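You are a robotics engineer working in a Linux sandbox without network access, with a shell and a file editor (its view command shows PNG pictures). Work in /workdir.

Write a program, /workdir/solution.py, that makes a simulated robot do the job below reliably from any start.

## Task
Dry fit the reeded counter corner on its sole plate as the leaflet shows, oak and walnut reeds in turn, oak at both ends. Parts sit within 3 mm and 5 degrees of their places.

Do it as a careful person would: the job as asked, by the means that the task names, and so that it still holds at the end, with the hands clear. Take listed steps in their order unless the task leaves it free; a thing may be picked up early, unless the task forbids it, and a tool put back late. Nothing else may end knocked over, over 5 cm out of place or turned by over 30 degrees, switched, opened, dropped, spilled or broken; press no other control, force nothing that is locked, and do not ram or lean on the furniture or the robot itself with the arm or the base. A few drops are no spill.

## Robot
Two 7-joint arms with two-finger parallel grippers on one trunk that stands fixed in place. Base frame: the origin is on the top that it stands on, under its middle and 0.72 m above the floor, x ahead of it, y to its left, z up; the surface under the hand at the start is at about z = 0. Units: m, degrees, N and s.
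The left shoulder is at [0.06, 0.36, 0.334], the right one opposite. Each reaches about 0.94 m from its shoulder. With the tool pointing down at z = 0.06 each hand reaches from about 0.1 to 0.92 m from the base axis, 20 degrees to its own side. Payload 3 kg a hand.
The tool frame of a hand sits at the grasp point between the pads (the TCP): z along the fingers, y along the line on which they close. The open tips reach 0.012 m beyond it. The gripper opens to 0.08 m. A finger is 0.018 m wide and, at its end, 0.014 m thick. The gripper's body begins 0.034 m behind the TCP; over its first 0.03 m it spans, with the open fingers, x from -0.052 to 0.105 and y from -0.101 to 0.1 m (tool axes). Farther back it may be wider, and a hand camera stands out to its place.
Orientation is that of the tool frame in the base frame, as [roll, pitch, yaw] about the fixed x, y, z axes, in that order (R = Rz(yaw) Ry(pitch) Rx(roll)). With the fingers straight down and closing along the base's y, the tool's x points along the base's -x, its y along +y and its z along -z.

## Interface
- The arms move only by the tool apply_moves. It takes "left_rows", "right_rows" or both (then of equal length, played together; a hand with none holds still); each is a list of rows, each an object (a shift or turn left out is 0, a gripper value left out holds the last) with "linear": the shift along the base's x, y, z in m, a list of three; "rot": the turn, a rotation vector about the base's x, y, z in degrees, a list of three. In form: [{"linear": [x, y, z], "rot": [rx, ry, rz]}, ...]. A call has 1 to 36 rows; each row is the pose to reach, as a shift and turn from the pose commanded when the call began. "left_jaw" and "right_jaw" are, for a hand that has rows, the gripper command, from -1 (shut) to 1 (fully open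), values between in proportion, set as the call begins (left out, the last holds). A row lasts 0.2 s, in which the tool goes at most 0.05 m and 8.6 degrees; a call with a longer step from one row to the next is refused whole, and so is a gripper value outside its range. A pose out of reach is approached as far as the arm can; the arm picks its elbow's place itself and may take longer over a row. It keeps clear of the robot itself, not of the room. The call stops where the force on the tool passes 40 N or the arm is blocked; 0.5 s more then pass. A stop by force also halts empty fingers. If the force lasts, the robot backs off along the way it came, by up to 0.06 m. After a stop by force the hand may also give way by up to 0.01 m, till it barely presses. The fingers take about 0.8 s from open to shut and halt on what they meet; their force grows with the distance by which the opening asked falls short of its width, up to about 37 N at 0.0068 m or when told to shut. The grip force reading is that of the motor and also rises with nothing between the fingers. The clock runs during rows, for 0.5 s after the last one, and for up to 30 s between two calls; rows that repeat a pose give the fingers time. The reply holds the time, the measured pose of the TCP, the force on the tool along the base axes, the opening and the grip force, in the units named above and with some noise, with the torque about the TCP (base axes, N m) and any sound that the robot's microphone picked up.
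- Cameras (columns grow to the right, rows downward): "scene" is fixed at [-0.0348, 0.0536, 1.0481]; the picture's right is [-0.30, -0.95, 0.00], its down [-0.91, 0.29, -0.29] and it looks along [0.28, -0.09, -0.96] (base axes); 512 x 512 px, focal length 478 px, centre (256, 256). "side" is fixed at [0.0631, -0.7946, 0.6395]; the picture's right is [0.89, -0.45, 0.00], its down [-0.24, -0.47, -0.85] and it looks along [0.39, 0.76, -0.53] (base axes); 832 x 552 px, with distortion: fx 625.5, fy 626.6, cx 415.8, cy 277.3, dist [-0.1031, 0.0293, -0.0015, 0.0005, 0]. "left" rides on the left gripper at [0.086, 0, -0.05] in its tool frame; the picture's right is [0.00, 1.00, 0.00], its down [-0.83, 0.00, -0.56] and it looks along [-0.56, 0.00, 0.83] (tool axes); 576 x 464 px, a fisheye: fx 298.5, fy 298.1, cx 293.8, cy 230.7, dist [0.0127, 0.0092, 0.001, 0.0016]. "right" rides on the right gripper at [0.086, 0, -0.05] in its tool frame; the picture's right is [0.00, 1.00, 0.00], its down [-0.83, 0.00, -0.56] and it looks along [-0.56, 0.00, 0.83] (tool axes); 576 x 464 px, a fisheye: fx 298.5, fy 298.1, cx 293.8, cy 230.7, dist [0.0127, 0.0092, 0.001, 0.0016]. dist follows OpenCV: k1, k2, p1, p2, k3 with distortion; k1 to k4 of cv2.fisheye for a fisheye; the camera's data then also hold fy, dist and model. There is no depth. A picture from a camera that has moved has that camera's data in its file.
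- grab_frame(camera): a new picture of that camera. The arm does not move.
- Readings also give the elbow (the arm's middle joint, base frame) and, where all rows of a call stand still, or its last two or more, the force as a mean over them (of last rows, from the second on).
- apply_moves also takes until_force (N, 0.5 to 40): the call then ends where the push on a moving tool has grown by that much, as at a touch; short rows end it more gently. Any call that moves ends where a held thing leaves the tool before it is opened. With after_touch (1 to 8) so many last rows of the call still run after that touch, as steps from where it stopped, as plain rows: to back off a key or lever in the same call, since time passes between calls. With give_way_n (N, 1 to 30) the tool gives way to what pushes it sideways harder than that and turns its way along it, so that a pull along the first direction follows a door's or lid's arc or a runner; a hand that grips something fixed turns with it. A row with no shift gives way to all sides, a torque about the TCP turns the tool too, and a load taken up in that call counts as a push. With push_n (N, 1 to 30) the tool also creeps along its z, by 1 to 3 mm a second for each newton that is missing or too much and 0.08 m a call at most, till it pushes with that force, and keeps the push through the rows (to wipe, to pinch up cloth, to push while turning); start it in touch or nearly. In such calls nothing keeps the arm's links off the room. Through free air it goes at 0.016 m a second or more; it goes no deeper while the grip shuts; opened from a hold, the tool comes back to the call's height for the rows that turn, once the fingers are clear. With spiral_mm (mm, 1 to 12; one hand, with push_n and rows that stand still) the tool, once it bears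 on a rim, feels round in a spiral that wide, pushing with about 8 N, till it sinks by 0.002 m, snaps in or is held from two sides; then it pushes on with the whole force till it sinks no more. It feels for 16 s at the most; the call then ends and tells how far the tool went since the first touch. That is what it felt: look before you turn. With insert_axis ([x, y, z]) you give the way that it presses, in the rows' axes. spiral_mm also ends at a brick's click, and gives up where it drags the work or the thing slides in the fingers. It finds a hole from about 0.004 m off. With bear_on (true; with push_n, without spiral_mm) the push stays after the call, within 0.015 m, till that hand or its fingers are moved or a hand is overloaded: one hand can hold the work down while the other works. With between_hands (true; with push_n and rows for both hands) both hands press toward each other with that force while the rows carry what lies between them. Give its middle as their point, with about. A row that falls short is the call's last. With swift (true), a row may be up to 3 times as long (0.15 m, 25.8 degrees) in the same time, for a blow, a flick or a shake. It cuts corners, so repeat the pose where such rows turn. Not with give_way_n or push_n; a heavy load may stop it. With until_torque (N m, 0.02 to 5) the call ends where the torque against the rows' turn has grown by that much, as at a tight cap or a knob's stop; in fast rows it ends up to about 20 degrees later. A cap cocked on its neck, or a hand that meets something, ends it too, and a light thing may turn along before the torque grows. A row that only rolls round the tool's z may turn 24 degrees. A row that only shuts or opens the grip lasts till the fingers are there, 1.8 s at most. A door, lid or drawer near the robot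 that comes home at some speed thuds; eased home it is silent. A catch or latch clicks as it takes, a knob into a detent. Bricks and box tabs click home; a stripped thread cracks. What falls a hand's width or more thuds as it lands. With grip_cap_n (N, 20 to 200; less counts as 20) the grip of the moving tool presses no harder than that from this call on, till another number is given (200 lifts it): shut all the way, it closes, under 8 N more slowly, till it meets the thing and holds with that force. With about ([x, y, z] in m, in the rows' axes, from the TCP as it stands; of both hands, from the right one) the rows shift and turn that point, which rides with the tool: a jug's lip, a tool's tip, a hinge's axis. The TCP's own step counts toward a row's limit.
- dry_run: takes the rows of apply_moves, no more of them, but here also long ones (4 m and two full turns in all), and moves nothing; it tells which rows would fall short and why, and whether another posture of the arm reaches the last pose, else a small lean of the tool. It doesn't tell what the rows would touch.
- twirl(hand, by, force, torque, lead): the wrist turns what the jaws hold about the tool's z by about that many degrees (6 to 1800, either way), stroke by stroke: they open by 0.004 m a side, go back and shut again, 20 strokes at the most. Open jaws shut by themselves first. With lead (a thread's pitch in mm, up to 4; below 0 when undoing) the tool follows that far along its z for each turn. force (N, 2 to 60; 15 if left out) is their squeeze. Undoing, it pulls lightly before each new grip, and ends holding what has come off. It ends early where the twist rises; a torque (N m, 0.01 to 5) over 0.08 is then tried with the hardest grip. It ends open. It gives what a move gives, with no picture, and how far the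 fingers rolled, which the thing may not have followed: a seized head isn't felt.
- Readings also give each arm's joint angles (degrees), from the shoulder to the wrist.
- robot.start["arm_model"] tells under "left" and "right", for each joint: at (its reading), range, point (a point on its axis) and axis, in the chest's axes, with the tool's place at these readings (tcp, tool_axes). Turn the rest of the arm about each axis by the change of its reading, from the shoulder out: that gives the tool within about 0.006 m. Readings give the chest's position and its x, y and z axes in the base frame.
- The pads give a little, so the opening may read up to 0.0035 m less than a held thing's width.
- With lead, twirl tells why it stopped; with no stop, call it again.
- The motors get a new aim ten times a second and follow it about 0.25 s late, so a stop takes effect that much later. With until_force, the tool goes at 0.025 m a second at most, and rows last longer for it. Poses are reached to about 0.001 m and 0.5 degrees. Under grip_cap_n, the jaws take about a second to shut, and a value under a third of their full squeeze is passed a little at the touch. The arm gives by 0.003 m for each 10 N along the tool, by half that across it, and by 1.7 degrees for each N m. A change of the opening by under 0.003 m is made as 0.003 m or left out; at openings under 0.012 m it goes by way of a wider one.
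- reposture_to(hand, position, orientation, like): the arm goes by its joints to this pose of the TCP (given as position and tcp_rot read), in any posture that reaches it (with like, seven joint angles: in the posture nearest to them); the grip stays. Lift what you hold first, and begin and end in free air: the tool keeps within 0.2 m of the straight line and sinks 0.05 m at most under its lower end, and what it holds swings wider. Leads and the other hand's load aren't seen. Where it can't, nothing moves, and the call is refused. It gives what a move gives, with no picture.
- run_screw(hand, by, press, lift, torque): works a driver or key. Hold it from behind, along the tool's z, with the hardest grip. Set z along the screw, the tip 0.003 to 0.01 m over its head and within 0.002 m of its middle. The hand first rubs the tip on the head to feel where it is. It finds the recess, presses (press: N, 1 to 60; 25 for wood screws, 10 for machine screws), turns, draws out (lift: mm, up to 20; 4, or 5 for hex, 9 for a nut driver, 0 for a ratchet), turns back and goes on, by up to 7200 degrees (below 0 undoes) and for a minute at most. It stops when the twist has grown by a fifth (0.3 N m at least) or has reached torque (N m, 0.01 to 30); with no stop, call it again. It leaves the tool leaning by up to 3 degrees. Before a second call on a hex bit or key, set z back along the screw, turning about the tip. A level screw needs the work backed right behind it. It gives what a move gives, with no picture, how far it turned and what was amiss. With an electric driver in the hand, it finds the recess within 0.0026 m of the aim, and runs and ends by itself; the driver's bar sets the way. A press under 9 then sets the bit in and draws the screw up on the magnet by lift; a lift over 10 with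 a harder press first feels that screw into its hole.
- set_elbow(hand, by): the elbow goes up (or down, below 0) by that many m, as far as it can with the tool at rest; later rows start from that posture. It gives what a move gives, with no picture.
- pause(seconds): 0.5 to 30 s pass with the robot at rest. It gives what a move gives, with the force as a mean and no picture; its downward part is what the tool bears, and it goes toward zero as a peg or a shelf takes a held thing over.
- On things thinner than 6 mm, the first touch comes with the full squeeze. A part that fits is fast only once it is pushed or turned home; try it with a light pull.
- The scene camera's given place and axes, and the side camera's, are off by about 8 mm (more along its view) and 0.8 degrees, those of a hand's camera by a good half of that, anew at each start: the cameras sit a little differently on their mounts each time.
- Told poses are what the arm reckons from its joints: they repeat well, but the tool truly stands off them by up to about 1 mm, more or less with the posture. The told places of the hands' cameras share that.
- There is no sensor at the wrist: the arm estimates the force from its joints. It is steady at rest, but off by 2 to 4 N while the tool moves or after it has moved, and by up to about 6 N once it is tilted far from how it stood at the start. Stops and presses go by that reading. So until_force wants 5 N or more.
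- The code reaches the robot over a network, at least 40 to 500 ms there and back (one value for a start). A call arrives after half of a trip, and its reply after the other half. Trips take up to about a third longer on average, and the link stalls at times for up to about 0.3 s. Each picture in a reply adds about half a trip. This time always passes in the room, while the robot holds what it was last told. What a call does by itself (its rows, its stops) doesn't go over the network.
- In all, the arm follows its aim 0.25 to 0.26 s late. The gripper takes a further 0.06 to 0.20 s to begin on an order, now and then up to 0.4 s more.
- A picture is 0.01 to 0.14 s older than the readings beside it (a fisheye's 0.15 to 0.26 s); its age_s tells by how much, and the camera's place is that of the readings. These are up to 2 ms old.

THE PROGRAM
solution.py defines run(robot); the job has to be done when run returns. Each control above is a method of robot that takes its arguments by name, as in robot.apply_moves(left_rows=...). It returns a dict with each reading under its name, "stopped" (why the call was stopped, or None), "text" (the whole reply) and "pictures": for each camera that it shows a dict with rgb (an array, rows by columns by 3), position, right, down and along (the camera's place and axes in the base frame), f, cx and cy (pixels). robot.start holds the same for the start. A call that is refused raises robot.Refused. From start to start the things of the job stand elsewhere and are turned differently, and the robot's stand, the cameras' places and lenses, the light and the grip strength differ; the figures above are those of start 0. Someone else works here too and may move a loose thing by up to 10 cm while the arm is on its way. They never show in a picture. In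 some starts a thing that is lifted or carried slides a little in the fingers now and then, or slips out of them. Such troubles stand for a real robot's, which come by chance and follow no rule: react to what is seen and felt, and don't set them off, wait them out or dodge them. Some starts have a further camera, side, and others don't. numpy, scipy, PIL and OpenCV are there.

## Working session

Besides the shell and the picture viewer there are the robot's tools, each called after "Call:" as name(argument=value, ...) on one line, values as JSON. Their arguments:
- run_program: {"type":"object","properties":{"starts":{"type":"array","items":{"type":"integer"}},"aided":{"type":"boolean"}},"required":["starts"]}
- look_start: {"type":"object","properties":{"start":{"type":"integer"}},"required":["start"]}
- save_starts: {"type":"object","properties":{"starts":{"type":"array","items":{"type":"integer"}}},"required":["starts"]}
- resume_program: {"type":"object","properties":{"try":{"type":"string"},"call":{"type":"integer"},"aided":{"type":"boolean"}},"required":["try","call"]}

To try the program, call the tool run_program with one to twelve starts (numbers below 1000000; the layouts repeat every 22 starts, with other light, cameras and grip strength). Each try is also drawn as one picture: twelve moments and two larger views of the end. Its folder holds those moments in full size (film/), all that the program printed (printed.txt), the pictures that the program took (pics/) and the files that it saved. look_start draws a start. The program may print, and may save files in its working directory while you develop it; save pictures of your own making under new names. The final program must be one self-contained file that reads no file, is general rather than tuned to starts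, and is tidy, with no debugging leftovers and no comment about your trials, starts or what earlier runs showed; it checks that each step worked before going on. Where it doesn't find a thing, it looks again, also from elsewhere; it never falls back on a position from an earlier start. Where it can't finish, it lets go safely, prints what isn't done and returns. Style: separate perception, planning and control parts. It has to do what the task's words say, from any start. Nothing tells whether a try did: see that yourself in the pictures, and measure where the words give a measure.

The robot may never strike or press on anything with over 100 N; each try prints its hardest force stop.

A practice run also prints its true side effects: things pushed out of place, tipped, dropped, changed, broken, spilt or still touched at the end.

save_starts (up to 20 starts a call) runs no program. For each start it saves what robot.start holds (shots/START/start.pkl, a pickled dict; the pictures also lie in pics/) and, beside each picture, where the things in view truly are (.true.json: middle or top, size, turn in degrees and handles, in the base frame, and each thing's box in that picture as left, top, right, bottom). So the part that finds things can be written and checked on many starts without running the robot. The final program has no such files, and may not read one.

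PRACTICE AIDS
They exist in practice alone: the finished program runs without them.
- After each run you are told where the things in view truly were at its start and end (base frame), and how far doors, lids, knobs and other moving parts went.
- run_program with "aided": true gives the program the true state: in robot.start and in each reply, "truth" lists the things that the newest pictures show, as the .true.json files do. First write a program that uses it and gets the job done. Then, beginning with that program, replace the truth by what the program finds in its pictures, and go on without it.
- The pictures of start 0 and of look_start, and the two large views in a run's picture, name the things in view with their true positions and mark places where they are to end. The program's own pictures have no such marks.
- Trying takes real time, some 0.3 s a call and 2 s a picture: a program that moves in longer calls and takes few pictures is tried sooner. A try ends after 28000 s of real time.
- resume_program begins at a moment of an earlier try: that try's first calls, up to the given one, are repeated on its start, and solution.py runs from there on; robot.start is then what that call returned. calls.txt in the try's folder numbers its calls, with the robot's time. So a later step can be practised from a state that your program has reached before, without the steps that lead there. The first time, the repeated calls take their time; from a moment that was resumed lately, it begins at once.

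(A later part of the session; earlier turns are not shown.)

View /workdir/v/a.png

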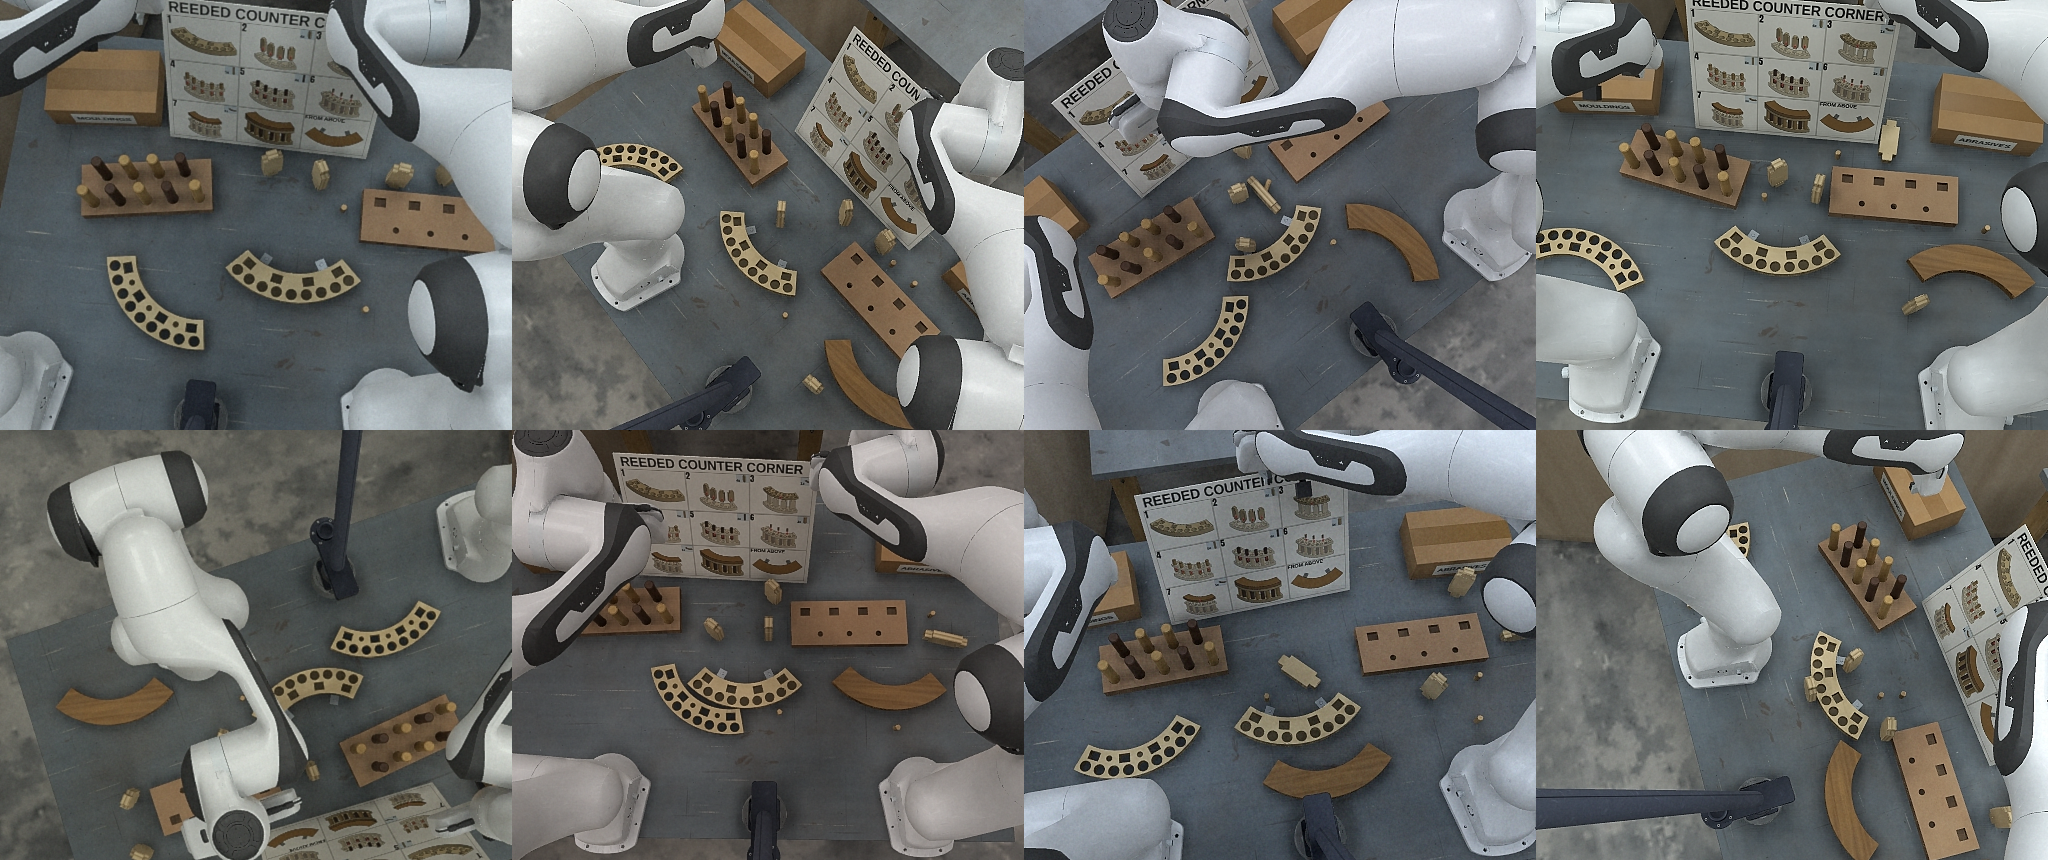

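View /workdir/v/b.png

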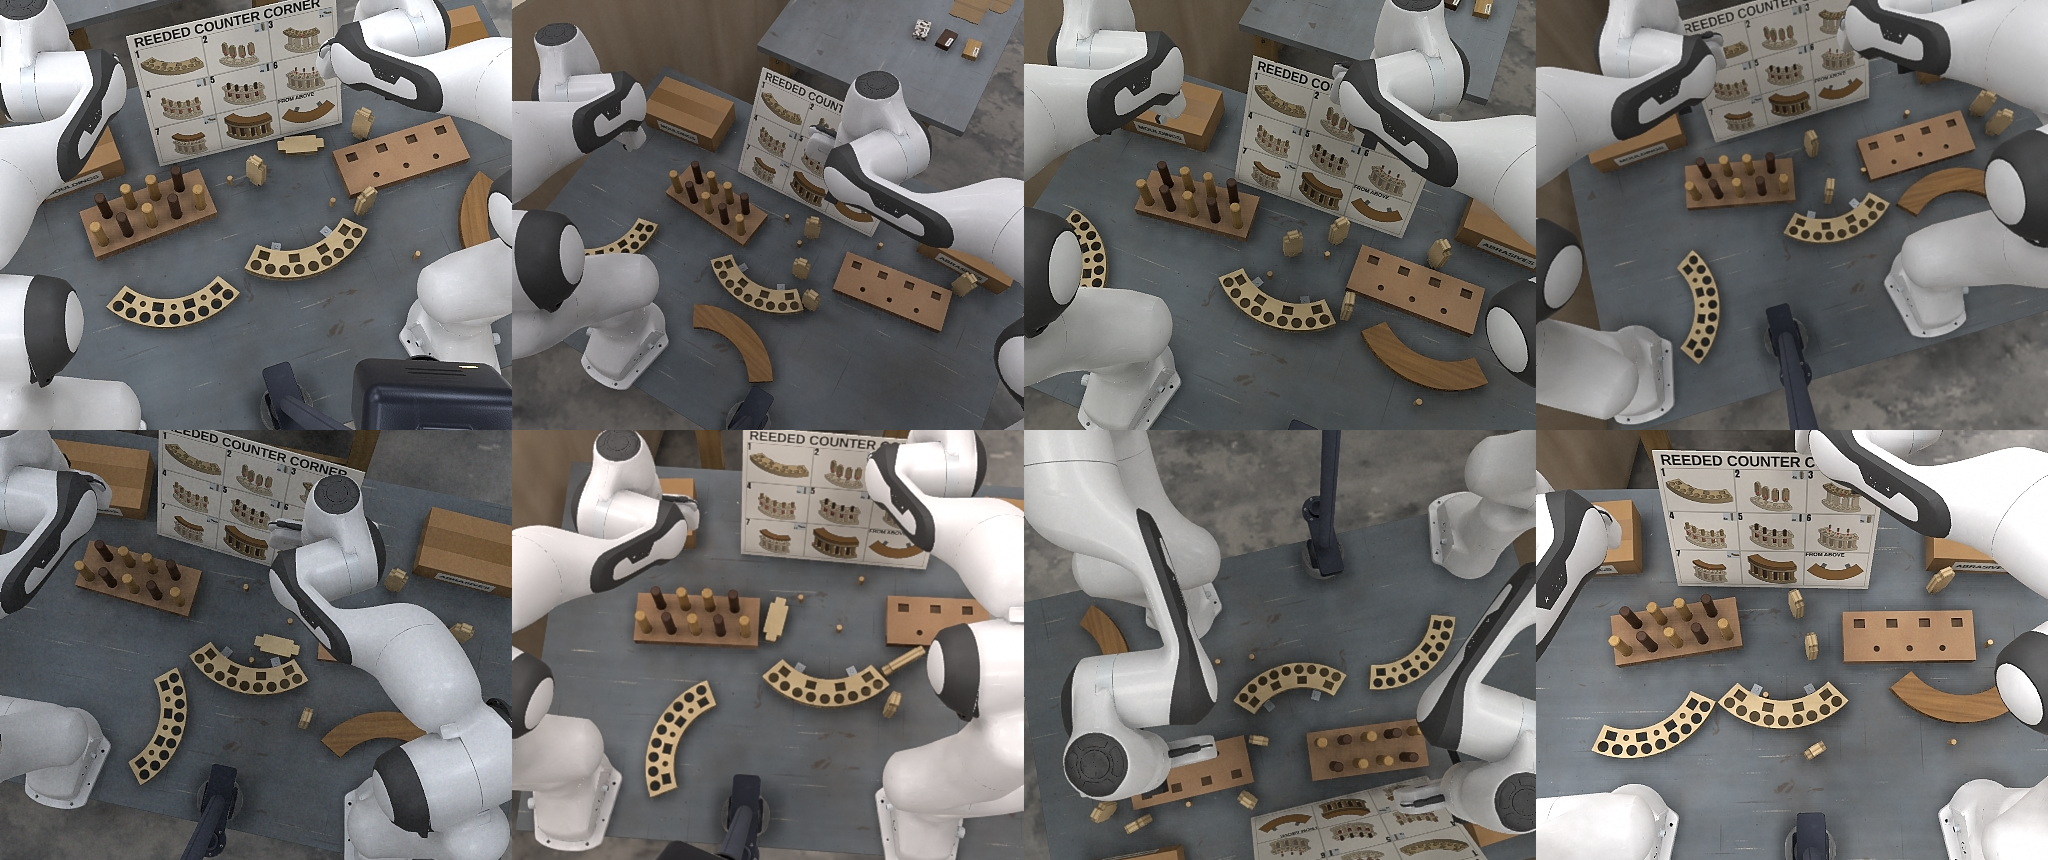

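Call:
look_start(start=21)

```text
clock: 0.0
left_position: [0.4972, 0.3878, 0.3233]
left_tcp_rot: [180.0, 0.0, 180.0]
left_ft_force: [0.0, 0.0, 0.0]
left_moment: [0.0, 0.0, 0.0]
left_grip_width: 0.0799
left_finger_force: 0.0
left_joint angles: [-4.3, -18.2, 0.6, 139.6, 0.2, 58.6, -3.9]
left_elbow: [0.04, 0.3581, 0.6599]
right_position: [0.6793, -0.078, 0.2855]
right_tcp_rot: [180.0, 0.1, 179.9]
right_ft_force: [0.0, 0.0, 0.0]
right_moment: [0.0, 0.0, 0.0]
right_grip_width: 0.0799
right_finger_force: 0.0
right_joint angles: [19.8, 25.6, 5.7, 90.1, -2.8, 64.5, 26.2]
right_elbow: [0.2551, -0.2812, 0.584]
chest position: [0.0, -0.0001, 0.334]
chest axes: [[1.0, -0.0004, 0.0], [0.0004, 1.0, 0.0], [0.0, 0.0, 1.0]]
pictures: runs/003_start21/pics/000_scene.png, runs/003_start21/pics/000_right.png, runs/003_start21/pics/000_left.png, runs/003_start21/pics/000_side.png
```

```bash
cd /workdir; cat > solution.py <<'E'
import numpy as np, time, pickle
from scipy.spatial.transform import Rotation as Rot
def run(robot):
    st=robot.start
    cur={h:(np.array(st[h+'_position']),Rot.from_euler('xyz',st[h+'_tcp_rot'],degrees=True)) for h in('left','right')}
    def go(h,p,R):
        p=np.array(p,float)
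        p0,R0=cur[h]
        rv=(R*R0.inv()).as_rotvec(degrees=True)
        n=int(max(2,np.ceil(np.linalg.norm(p-p0)/0.04),np.ceil(np.linalg.norm(rv)/8)))
        rows=[{'linear':list((p-p0)*i/n),'rot':list(rv*i/n)} for i in range(1,n+1)]
        t=time.time()
        r=robot.apply_moves(**{h+'_rows':rows+[rows[-1]]})
        print('move',time.time()-t,list(r['pictures'].keys()),r['stopped'],r[h+'_position'],r['clock'])
        cur[h]=(p,R)
        return r
    def down(yaw,pitch=0):
        return Rot.from_euler('z',yaw,degrees=True)*Rot.from_euler('y',pitch,degrees=True)*Rot.from_euler('xyz',[180,0,180],degrees=True)
    out=[]
    def snap(h):
        t=time.time()
        r=robot.grab_frame(camera=h)
        print('snap',time.time()-t,r['clock'] if 'clock' in r else None, list(r.keys()))
        out.append({k:v for k,v in r.items()})
    r=go('right',[0.40,-0.35,0.35],down(0))
    print(r['text'])
    print([k for k in r])
    print(dir(robot))
    go('left',[0.50,0.10,0.25],down(0,-15)); snap('left')
    go('left',[0.55,0.15,0.20],down(0,-10)); snap('left')
    go('left',[0.55,0.0,0.20],down(0,-10)); snap('left')
    go('left',[0.30,0.05,0.20],down(0,20)); snap('left')
    go('left',[0.30,0.05,0.12],down(0,20)); snap('left')
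    go('left',[0.25,0.30,0.20],down(0,20)); snap('left')
    go('left',[0.25,0.30,0.12],down(0,20)); snap('left')
    snap('scene'); snap('side')
    print(robot.dry_run(left_rows=[{'linear':[-0.17,0.28,-0.1]},{'linear':[-0.17,0.1,-0.1]},{'linear':[0.8,0.1,-0.1]}]))
    pickle.dump(out,open('out.pkl','wb'))
E
```

```text
(no output)
```

Call:
run_program(starts=[21], aided=true)

```text
start 21: the program ran to its end; ended at 22 s after 18 calls; force stops 0; side effects: none; picture: runs/004_start21/film.png
truly, at the start (base frame, m): curved top rib middle [0.243, 0.316, 0.009], turned -69.0 degrees; curved oak cap middle [0.298, -0.31, 0.011], turned -98.0 degrees; oak reed middle [0.408, 0.379, 0.059], turned -81.0 degrees; walnut reed middle [0.416, 0.326, 0.059], turned -81.0 degrees; oak reed middle [0.424, 0.272, 0.059], turned -81.0 degrees; walnut reed middle [0.468, 0.361, 0.059], turned -81.0 degrees; oak reed middle [0.476, 0.307, 0.059], turned -81.0 degrees; walnut reed middle [0.432, 0.219, 0.059], turned -81.0 degrees; oak reed middle [0.484, 0.254, 0.059], turned -81.0 degrees; walnut reed middle [0.492, 0.201, 0.059], turned -81.0 degrees; oak reed middle [0.44, 0.166, 0.059], turned -81.0 degrees; plywood stud middle [0.191, -0.012, 0.051], turned -59.0 degrees; plywood stud middle [0.499, 0.02, 0.051], turned 24.0 degrees; plywood stud middle [0.407, -0.01, 0.051], turned -170.0 degrees; plywood stud middle [0.547, -0.287, 0.051], turned 114.0 degrees; beech dowel middle [0.311, 0.086, 0.014], turned -56.0 degrees
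truly, at the end (base frame, m): curved top rib middle [0.243, 0.316, 0.009], turned -69.0 degrees; curved oak cap middle [0.298, -0.31, 0.011], turned -98.0 degrees; oak reed middle [0.408, 0.379, 0.059], turned -81.0 degrees; walnut reed middle [0.416, 0.326, 0.059], turned -81.0 degrees; oak reed middle [0.424, 0.272, 0.059], turned -81.0 degrees; walnut reed middle [0.468, 0.361, 0.059], turned -81.0 degrees; oak reed middle [0.476, 0.307, 0.059], turned -81.0 degrees; walnut reed middle [0.432, 0.219, 0.059], turned -81.0 degrees; oak reed middle [0.484, 0.254, 0.059], turned -81.0 degrees; walnut reed middle [0.492, 0.201, 0.059], turned -81.0 degrees; oak reed middle [0.44, 0.166, 0.059], turned -81.0 degrees; plywood stud middle [0.191, -0.012, 0.051], turned -59.0 degrees; plywood stud middle [0.499, 0.02, 0.051], turned 24.0 degrees; plywood stud middle [0.407, -0.01, 0.051], turned -170.0 degrees; plywood stud middle [0.547, -0.287, 0.051], turned 114.0 degrees; beech dowel middle [0.311, 0.086, 0.014], turned -56.0 degrees
pose from here)", 'left hand would fall short': "row 1, 2, 3 (row 1: the arm would meet the robot's body; short by 0.333 m and 0.0 degrees; no clear posture reaches the last pose from here)", 'truth': [{'name': 'curved top rib', 'centre': [0.243, 0.316, 0.009], 'size': [0.273, 0.098, 0.018], 'yaw': -69.0, 'tilt': 0, 'foot_top_z': [0.0, 0.018]}, {'name': 'curved oak cap', 'centre': [0.298, -0.31, 0.011], 'size': [0.273, 0.098, 0.022], 'yaw': -98.0, 'tilt': 0, 'foot_top_z': [0.0, 0.022]}, {'name': 'oak reed', 'centre': [0.408, 0.379, 0.059], 'size': [0.022, 0.022, 0.105], 'yaw': -81.0, 'tilt': 0, 'foot_top_z': [0.006, 0.111]}, {'name': 'walnut reed', 'centre': [0.416, 0.326, 0.059], 'size': [0.022, 0.022, 0.105], 'yaw': -81.0, 'tilt': 0, 'foot_top_z':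 [0.006, 0.111]}, {'name': 'oak reed', 'centre': [0.424, 0.272, 0.059], 'size': [0.022, 0.022, 0.105], 'yaw': -81.0, 'tilt': 0, 'foot_top_z': [0.006, 0.111]}, {'name': 'walnut reed', 'centre': [0.468, 0.361, 0.059], 'size': [0.022, 0.022, 0.105], 'yaw': -81.0, 'tilt': 0, 'foot_top_z': [0.006, 0.111]}, {'name': 'oak reed', 'centre': [0.476, 0.307, 0.059], 'size': [0.022, 0.022, 0.105], 'yaw': -81.0, 'tilt': 0, 'foot_top_z': [0.006, 0.111]}, {'name': 'walnut reed', 'centre': [0.432, 0.219, 0.059], 'size': [0.022, 0.022, 0.105], 'yaw': -81.0, 'tilt': 0, 'foot_top_z': [0.006, 0.111]}, {'name': 'oak reed', 'centre': [0.484, 0.254, 0.059], 'size': [0.022, 0.022, 0.105], 'yaw': -81.0, 'tilt': 0, 'foot_top_z': [0.006, 0.111]}, {'name': 'walnut reed', 'centre': [0.492, 0.201, 0.059], 'size': [0.022, 0.022, 0.105], 'yaw': -81.0, 'tilt': 0, 'foot_top_z': [0.006, 0.111]}, {'name': 'oak reed', 'centre': [0.44, 0.166, 0.059], 'size': [0.022, 0.022, 0.105], 'yaw': -81.0, 'tilt': 0, 'foot_top_z': [0.006, 0.111]}, {'name': 'plywood stud', 'centre': [0.191, -0.012, 0.051], 'size': [0.04, 0.018, 0.102], 'yaw': -59.0, 'tilt': 0, 'foot_top_z': [0.0, 0.102]}, {'name': 'plywood stud', 'centre': [0.499, 0.02, 0.051], 'size': [0.04, 0.018, 0.102], 'yaw': 24.0, 'tilt': 0, 'foot_top_z': [0.0, 0.102]}, {'name': 'plywood stud', 'centre': [0.407, -0.01, 0.051], 'size': [0.04, 0.018, 0.102], 'yaw': -170.0, 'tilt': 0, 'foot_top_z': [0.0, 0.102]}, {'name': 'plywood stud', 'centre': [0.547, -0.287, 0.051], 'size': [0.04, 0.018, 0.102], 'yaw': 114.0, 'tilt': 0, 'foot_top_z': [0.0, 0.102]}, {'name': 'beech dowel', 'centre': [0.311, 0.086, 0.014], 'size': [0.012, 0.012, 0.028], 'yaw': -56.0, 'tilt': 0, 'foot_top_z': [0.0, 0.028]}], 'pictures': {}}
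```

```bash
cd /workdir; cut -c1-600 runs/004_start21/printed.txt | head -70; cat runs/004_start21/calls.txt | cut -c1-200; ls runs/004_start21 runs/004_start21/pics
```

```text
move 2.036970853805542 [] None [0.3999, -0.3499, 0.3499] 3.1
clock: 3.1
left_position: [0.4972, 0.3878, 0.3232]
left_tcp_rot: [180.0, 0.0, 179.9]
left_ft_force: [0.8, -0.1, -1.9]
left_moment: [-0.04, 0.13, 0.06]
left_grip_width: 0.0799
left_finger_force: 0.0
left_joint angles: [-4.3, -18.2, 0.6, 139.6, 0.2, 58.6, -3.9]
left_elbow: [0.04, 0.3581, 0.6599]
right_position: [0.3999, -0.3499, 0.3499]
right_tcp_rot: [-179.9, 0.1, 179.9]
right_ft_force: [-0.5, 0.5, 0.3]
right_moment: [-0.04, 0.08, -0.02]
right_grip_width: 0.0799
right_finger_force: 0.0
right_joint angles: [7.3, -39.0, -5.0, 152.0, -3.5, 66.9, 5.0]
right_elbow: [-0.073, -0.384, 0.6309]
right joints allow a turn about the tool's z of: [170.0, -270.0]
chest position: [0.0, -0.0001, 0.334]
chest axes: [[1.0, -0.0001, 0.0], [0.0001, 1.0, 0.0], [0.0, 0.0, 1.0]]
['stopped', 'text', 'clock', 'left_position', 'left_tcp_rot', 'left_ft_force', 'left_moment', 'left_grip_width', 'left_finger_force', 'left_joint angles', 'left_elbow', 'right_position', 'right_tcp_rot', 'right_ft_force', 'right_moment', 'right_grip_width', 'right_finger_force', 'right_joint angles', 'right_elbow', "right joints allow a turn about the tool's z of", 'chest position', 'chest axes', 'truth', 'pictures']
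['Refused', '__class__', '__delattr__', '__dict__', '__dir__', '__doc__', '__eq__', '__firstlineno__', '__format__', '__ge__', '__getattr__', '__getattribute__', '__getstate__', '__gt__', '__hash__', '__init__', '__init_subclass__', '__le__', '__lt__', '__module__', '__ne__', '__new__', '__reduce__', '__reduce_ex__', '__repr__', '__setattr__', '__sizeof__', '__static_attributes__', '__str__', '__subclasshook__', '__weakref__', '_answer', '_n', 'start']
move 1.6944775581359863 [] None [0.4997, 0.1002, 0.2499] 5.8
snap 2.825417995452881 None ['stopped', 'text', 'taken', 'truth', 'pictures']
move 1.1833510398864746 [] None [0.5503, 0.1505, 0.1999] 7.9
snap 2.0263936519622803 None ['stopped', 'text', 'taken', 'truth', 'pictures']
move 1.645174503326416 [] None [0.5497, -0.0002, 0.2] 10.2
snap 2.2098565101623535 None ['stopped', 'text', 'taken', 'truth', 'pictures']
move 1.6218724250793457 [] None [0.3006, 0.0502, 0.1996] 13.1
snap 2.4576575756073 None ['stopped', 'text', 'taken', 'truth', 'pictures']
move 1.2268483638763428 [] None [0.2998, 0.05, 0.1203] 15.2
snap 2.255337715148926 None ['stopped', 'text', 'taken', 'truth', 'pictures']
move 2.0060226917266846 [] None [0.2505, 0.2999, 0.2] 18.3
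snap 2.4239578247070312 None ['stopped', 'text', 'taken', 'truth', 'pictures']
move 1.6162958145141602 [] None [0.2498, 0.3, 0.1201] 20.5
snap 2.103731632232666 None ['stopped', 'text', 'taken', 'truth', 'pictures']
snap 1.4310173988342285 None ['stopped', 'text', 'taken', 'truth', 'pictures']
snap 2.254368305206299 None ['stopped', 'text', 'taken', 'truth', 'pictures']
{'stopped': None, 'text': "left hand would fall short: row 1, 2, 3 (row 1: the arm would meet the robot's body; short by 0.333 m and 0.0 degrees; no clear posture reaches the last pose from here)", 'left hand would fall short': "row 1, 2, 3 (row 1: the arm would meet the robot's body; short by 0.333 m and 0.0 degrees; no clear posture reaches the last pose from here)", 'truth': [{'name': 'curved top rib', 'centre': [0.243, 0.316, 0.009], 'size': [0.273, 0.098, 0.018], 'yaw': -69.0, 'tilt': 0, 'foot_top_z': [0.0, 0.018]}, {'name': 'curved oak cap', 'centre': [0.298, -0.31, 0.011], 'size': [0.27
1 3.1 s apply_moves
2 5.8 s apply_moves
3 6.1 s grab_frame
4 7.9 s apply_moves
5 8.2 s grab_frame
6 10.2 s apply_moves
7 10.5 s grab_frame
8 13.1 s apply_moves
9 13.4 s grab_frame
10 15.2 s apply_moves
11 15.5 s grab_frame
12 18.3 s apply_moves
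13 18.6 s grab_frame
14 20.5 s apply_moves
15 20.8 s grab_frame
16 21.3 s grab_frame
17 21.7 s grab_frame
18 22.2 s dry_run
runs/004_start21:
calls.txt
film
film.png
out.pkl
pics
printed.txt
solution.py

runs/004_start21/pics:
000_left.json
000_left.png
000_right.json
000_right.png
000_scene.json
000_scene.png
000_side.json
000_side.png
004_left.json
004_left.png
006_left.json
006_left.png
008_left.json
008_left.png
011_left.json
011_left.png
013_left.json
013_left.png
016_left.json
016_left.png
018_left.json
018_left.png
019_scene.json
019_scene.png
020_side.json
020_side.png
```

View /workdir/runs/004_start21/film.png

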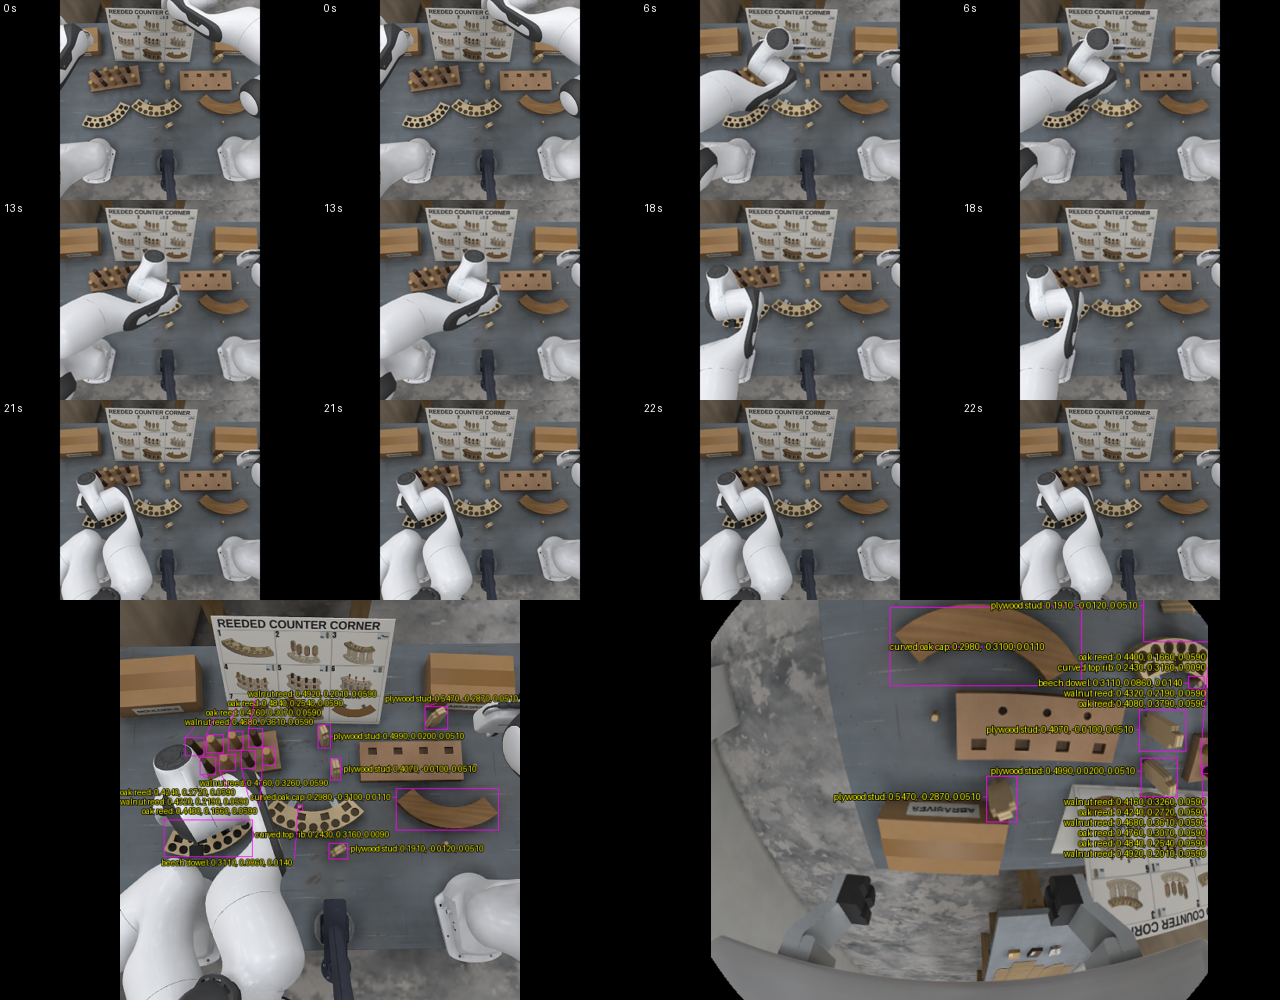

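```bash
cd /workdir; python3 -c "
import cv2,numpy as np
d='runs/004_start21/pics/'
ims=[cv2.imread(d+f'{i:03d}_left.png')[::-1,::-1] for i in (4,6,8,11,13,18)]
cv2.imwrite('v/a.png',np.vstack([np.hstack(ims[:3]),np.hstack(ims[3:6])]))
cv2.imwrite('v/b.png',cv2.resize(cv2.imread(d+'020_side.png'),None,fx=1.5,fy=1.5,interpolation=cv2.INTER_CUBIC))
"
```

```text
(no output)
```

View /workdir/v/a.png

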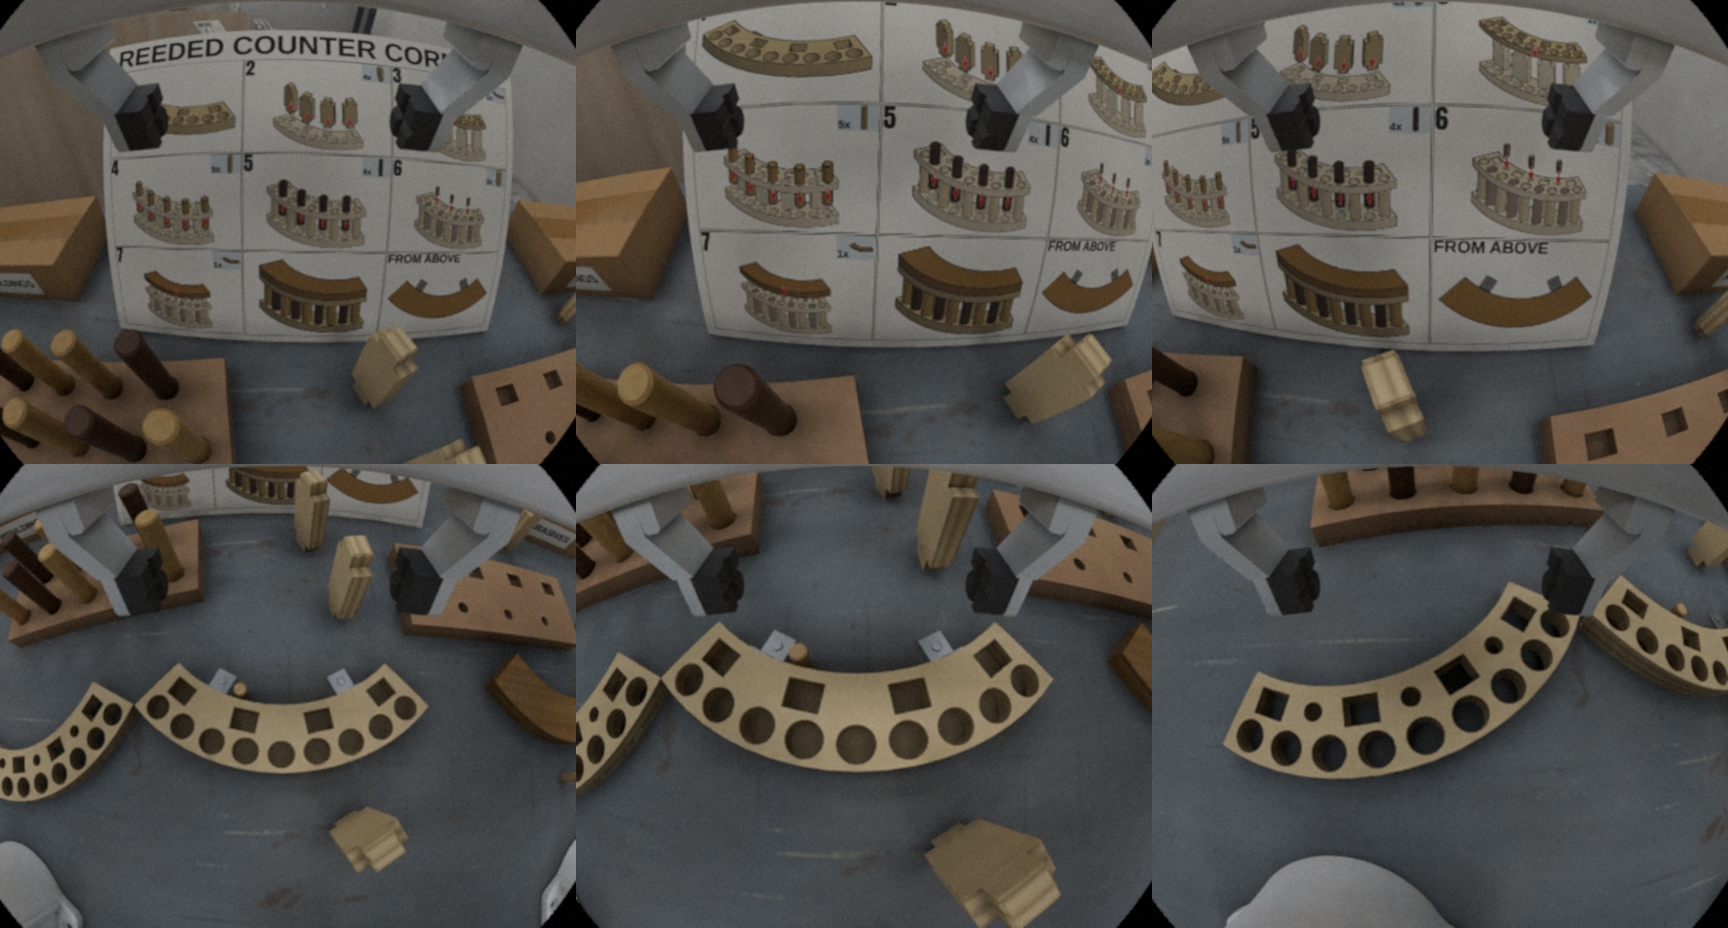

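View /workdir/v/b.png

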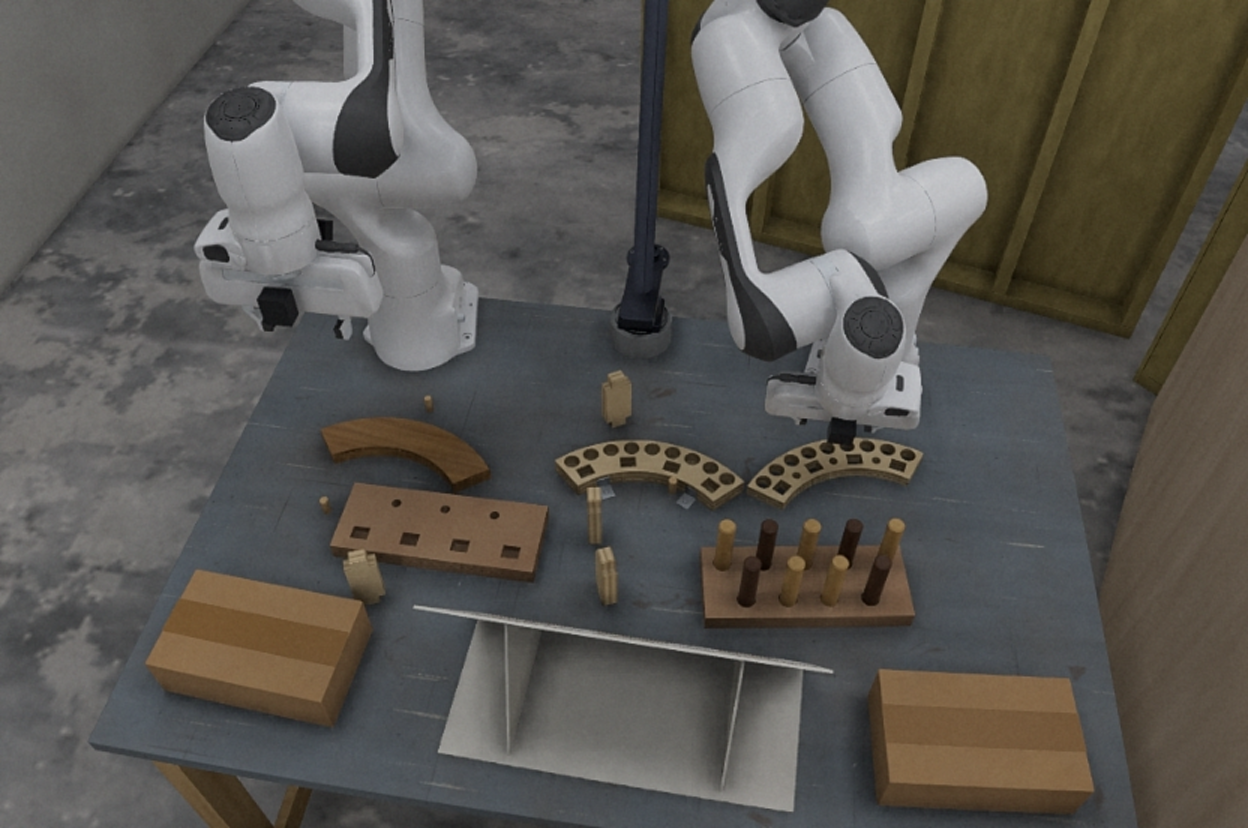

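```bash
cd /workdir; cat > solution.py <<'E'
import numpy as np, time, pickle
from scipy.spatial.transform import Rotation as Rot
def run(robot):
    st=robot.start
    cur={h:(np.array(st[h+'_position']),Rot.from_euler('xyz',st[h+'_tcp_rot'],degrees=True)) for h in('left','right')}
    last={}
    def go(h,p,R,jaw=None):
        p=np.array(p,float)
        p0,R0=cur[h]
        rv=(R*R0.inv()).as_rotvec(degrees=True)
        n=int(max(2,np.ceil(np.linalg.norm(p-p0)/0.04),np.ceil(np.linalg.norm(rv)/8)))
        rows=[{'linear':list((p-p0)*i/n),'rot':list(rv*i/n)} for i in range(1,n+1)]
        kw={h+'_rows':rows+[rows[-1]]*(2 if jaw is None else 5)}
        if jaw is not None: kw[h+'_jaw']=jaw
        r=robot.apply_moves(**kw)
        print('move',h,p,r['stopped'],r[h+'_position'],r[h+'_tcp_rot'],r[h+'_joint angles'],r[h+'_grip_width'])
        cur[h]=(p,R); last.update({k:v for k,v in r.items() if k not in('truth','text','pictures')})
        return r
    def down(yaw,pitch=0,roll=0):
        return Rot.from_euler('z',yaw,degrees=True)*Rot.from_euler('y',pitch,degrees=True)*Rot.from_euler('x',roll,degrees=True)*Rot.from_euler('xyz',[180,0,180],degrees=True)
    out=[]
    def snap(h,tag=''):
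        r=robot.grab_frame(camera=h)
        out.append(dict(cam=h,tag=tag,pic=r['pictures'][h],state=dict(last)))
    def look(h,target,dist,yaw,pitch,tag):
        R=down(yaw,pitch)
        along=R.apply([-0.56,0,0.83]); along=R.apply([-0.43,0,0.903])
        p=np.array(target)-along*dist-R.apply([0.086,0,-0.05])
        go(h,p,R); snap(h,tag)
    go('right',[0.55,-0.15,0.38],down(0))
    go('right',[0.35,-0.50,0.35],down(0))
    go('left',[0.35,0.50,0.35],down(0))
    snap('scene')
    P=[0.28,0.05,0.02]
    for yaw,pitch,d in[(0,25,.24),(-45,10,.24),(-90,20,.22),(-90,0,.3),(-135,15,.25),(-60,25,.2),(0,0,.26),(45,15,.24),(90,20,.24)]:
        look('left',P,d,yaw,pitch,'plate')
    for yaw,pitch,d in[(45,20,.22),(0,25,.18),(-60,10,.22)]:
        look('left',[.25,.316,.02],d,yaw,pitch,'rib')
    for yaw,pitch,d in[(-60,0,.22),(0,0,.22),(0,20,.3),(-90,10,.25)]:
        look('left',[.45,.27,.08],d,yaw,pitch,'reeds')
    for yaw,pitch,d in[(-90,-10,.2),(-45,-10,.2),(0,-10,.2),(45,-10,.2)]:
        look('left',[.407,-.01,.06],d,yaw,pitch,'stud')
    go('left',[0.35,0.50,0.35],down(0))
    for yaw,pitch,d in[(0,25,.24),(45,10,.24),(90,20,.22),(90,0,.3),(135,15,.25),(0,0,.26),(-45,15,.24),(-90,20,.24)]:
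        look('right',P,d,yaw,pitch,'plate')
    for yaw,pitch,d in[(-45,20,.22),(0,25,.2),(60,10,.22)]:
        look('right',[.3,-.31,.02],d,yaw,pitch,'cap')
    for yaw,pitch,d in[(60,10,.28),(0,10,.28),(-60,10,.28)]:
        look('right',[.42,-.2,.02],d,yaw,pitch,'holder')
    go('right',[0.42,-0.25,0.3],down(0))
    go('right',[0.42,-0.15,0.28],down(0))
    go('left',[0.40,0.15,0.2],down(-45))
    go('left',[0.40,0.15,0.2],down(-90,-50)); snap('left','hand')
    go('right',[0.42,-0.15,0.28],down(90)); snap('left','hand')
    go('right',[0.42,-0.15,0.28],down(90),-0.45); snap('left','hand'); snap('right','fingers')
    go('right',[0.42,-0.15,0.28],down(0))
    go('right',[0.42,-0.15,0.28],down(-90),-1); snap('left','hand'); snap('right','fingers')
    pickle.dump(out,open('out.pkl','wb'))
E
```

```text
(no output)
```

Call:
run_program(starts=[21], aided=true)

```text
start 21: the program ran to its end; ended at 140 s after 87 calls; force stops 4, the hardest at 51 N; side effects: none; picture: runs/005_start21/film.png
truly, at the start (base frame, m): curved top rib middle [0.243, 0.316, 0.009], turned -69.0 degrees; curved oak cap middle [0.298, -0.31, 0.011], turned -98.0 degrees; oak reed middle [0.408, 0.379, 0.059], turned -81.0 degrees; walnut reed middle [0.416, 0.326, 0.059], turned -81.0 degrees; oak reed middle [0.424, 0.272, 0.059], turned -81.0 degrees; walnut reed middle [0.468, 0.361, 0.059], turned -81.0 degrees; oak reed middle [0.476, 0.307, 0.059], turned -81.0 degrees; walnut reed middle [0.432, 0.219, 0.059], turned -81.0 degrees; oak reed middle [0.484, 0.254, 0.059], turned -81.0 degrees; walnut reed middle [0.492, 0.201, 0.059], turned -81.0 degrees; oak reed middle [0.44, 0.166, 0.059], turned -81.0 degrees; plywood stud middle [0.191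, -0.012, 0.051], turned -59.0 degrees; plywood stud middle [0.499, 0.02, 0.051], turned 24.0 degrees; plywood stud middle [0.407, -0.01, 0.051], turned -170.0 degrees; plywood stud middle [0.547, -0.287, 0.051], turned 114.0 degrees; beech dowel middle [0.311, 0.086, 0.014], turned -56.0 degrees
truly, at the end (base frame, m): curved top rib middle [0.243, 0.316, 0.009], turned -69.0 degrees; curved oak cap middle [0.298, -0.31, 0.011], turned -98.0 degrees; oak reed middle [0.408, 0.379, 0.059], turned -81.0 degrees; walnut reed middle [0.416, 0.326, 0.059], turned -81.0 degrees; oak reed middle [0.424, 0.272, 0.059], turned -81.0 degrees; walnut reed middle [0.468, 0.361, 0.059], turned -81.0 degrees; oak reed middle [0.476, 0.307, 0.059], turned -81.0 degrees; walnut reed middle [0.432, 0.219, 0.059], turned -81.0 degrees; oak reed middle [0.484, 0.254, 0.059], turned -81.0 degrees; walnut reed middle [0.492, 0.201, 0.059], turned -81.0 degrees; oak reed middle [0.44, 0.166, 0.059], turned -81.0 degrees; plywood stud middle [0.191, -0.012, 0.051], turned -59.0 degrees; plywood stud middle [0.499, 0.02, 0.051], turned 24.0 degrees; plywood stud middle [0.407, -0.01, 0.051], turned -170.0 degrees; plywood stud middle [0.547, -0.287, 0.051], turned 114.0 degrees; beech dowel middle [0.311, 0.086, 0.014], turned -56.0 degrees
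e stop) (hand on the other arm); the commanded pose is now the measured one [0.3315, 0.0787, 0.1582] [174.8, -24.1, -172.5] [-23.0, 82.7, 87.8, 119.6, -60.3, 80.2, 86.6] 0.0799
move right [0.29876406 0.03123594 0.18549084] None [0.3758, 0.0605, 0.1393] [172.8, -39.0, 143.5] [-36.0, 73.9, 76.3, 130.4, -49.3, 43.4, 109.4] 0.0799
move right [0.28       0.00914111 0.1825483 ] None [0.3572, 0.0384, 0.1357] [171.8, -43.6, 99.1] [-23.5, 39.4, 63.4, 154.6, -9.9, -19.5, 120.0] 0.0799
move right [ 0.33023826 -0.34023826  0.16263608] None [0.4073, -0.3106, 0.1161] [172.0, -43.8, 143.9] [-88.0, 52.7, 75.2, 143.6, -23.5, 62.2, 55.3] 0.0799
move right [ 0.35519394 -0.31        0.1383638 ] None [0.4325, -0.2801, 0.0915] [170.4, -48.6, -170.1] [-57.2, 58.8, 66.6, 121.9, -33.1, 89.6, 34.4] 0.0799
move right [ 0.3086726  -0.29497862  0.16789489] None [0.3864, -0.2654, 0.1215] [173.6, -33.8, -112.2] [-60.7, 53.3, 84.0, 141.9, -59.7, 91.7, 4.9] 0.0799
move right [ 0.4206727  -0.19883484  0.2257319 ] None [0.4986, -0.1692, 0.1792] [173.6, -33.8, -112.2] [-36.3, 54.6, 78.5, 112.7, -53.5, 101.9, 0.2] 0.0799
move right [ 0.42134541 -0.2         0.2257319 ] None [0.4988, -0.1703, 0.1793] [173.5, -33.8, -171.9] [-48.0, 54.7, 76.7, 114.3, -31.5, 85.8, 42.1] 0.0799
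move right [ 0.4206727  -0.20116516  0.2257319 ] None [0.4976, -0.1719, 0.1792] [173.7, -33.6, 127.8] [-68.6, 46.8, 81.1, 137.2, -18.6, 45.2, 81.2] 0.0799
move right [ 0.42 -0.25  0.3 ] None [0.4974, -0.2202, 0.2537] [175.5, -24.0, -172.9] [-65.2, 47.9, 91.2, 121.5, -32.4, 85.6, 39.6] 0.0799
move right [ 0.42 -0.15  0.28] None [0.497, -0.1203, 0.233] [175.5, -24.0, -173.0] [-47.8, 48.2, 83.6, 116.4, -31.1, 80.6, 46.9] 0.0799
move left [0.4  0.15 0.2 ] None [0.2255, 0.1613, 0.191] [-175.6, -1.8, -144.4] [-7.4, -100.1, 74.8, 174.9, 80.5, 100.4, 34.3] 0.0799
move left [0.4  0.15 0.2 ] None [0.2255, 0.1613, 0.1911] [-175.6, -1.8, -144.4] [-7.4, -100.1, 74.8, 174.9, 80.5, 100.4, 34.3] 0.0799
move right [ 0.42 -0.15  0.28] None [0.4969, -0.1202, 0.2333] [175.1, -23.9, -82.9] [-39.7, 52.7, 89.8, 118.4, -61.1, 97.0, -22.2] 0.0799
move right [ 0.42 -0.15  0.28] None [0.497, -0.1202, 0.2333] [175.1, -23.9, -82.9] [-39.7, 52.7, 89.8, 118.4, -61.1, 97.0, -22.1] 0.0218
move right [ 0.42 -0.15  0.28] None [0.4979, -0.1206, 0.2337] [175.1, -23.9, -173.0] [-48.1, 48.8, 83.9, 116.5, -31.4, 80.6, 47.1] 0.0218
move right [ 0.42 -0.15  0.28] None [0.4973, -0.1206, 0.2336] [175.3, -23.9, 97.0] [-75.3, 24.0, 98.4, 144.1, -4.1, 28.4, 108.9] 0.0
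```

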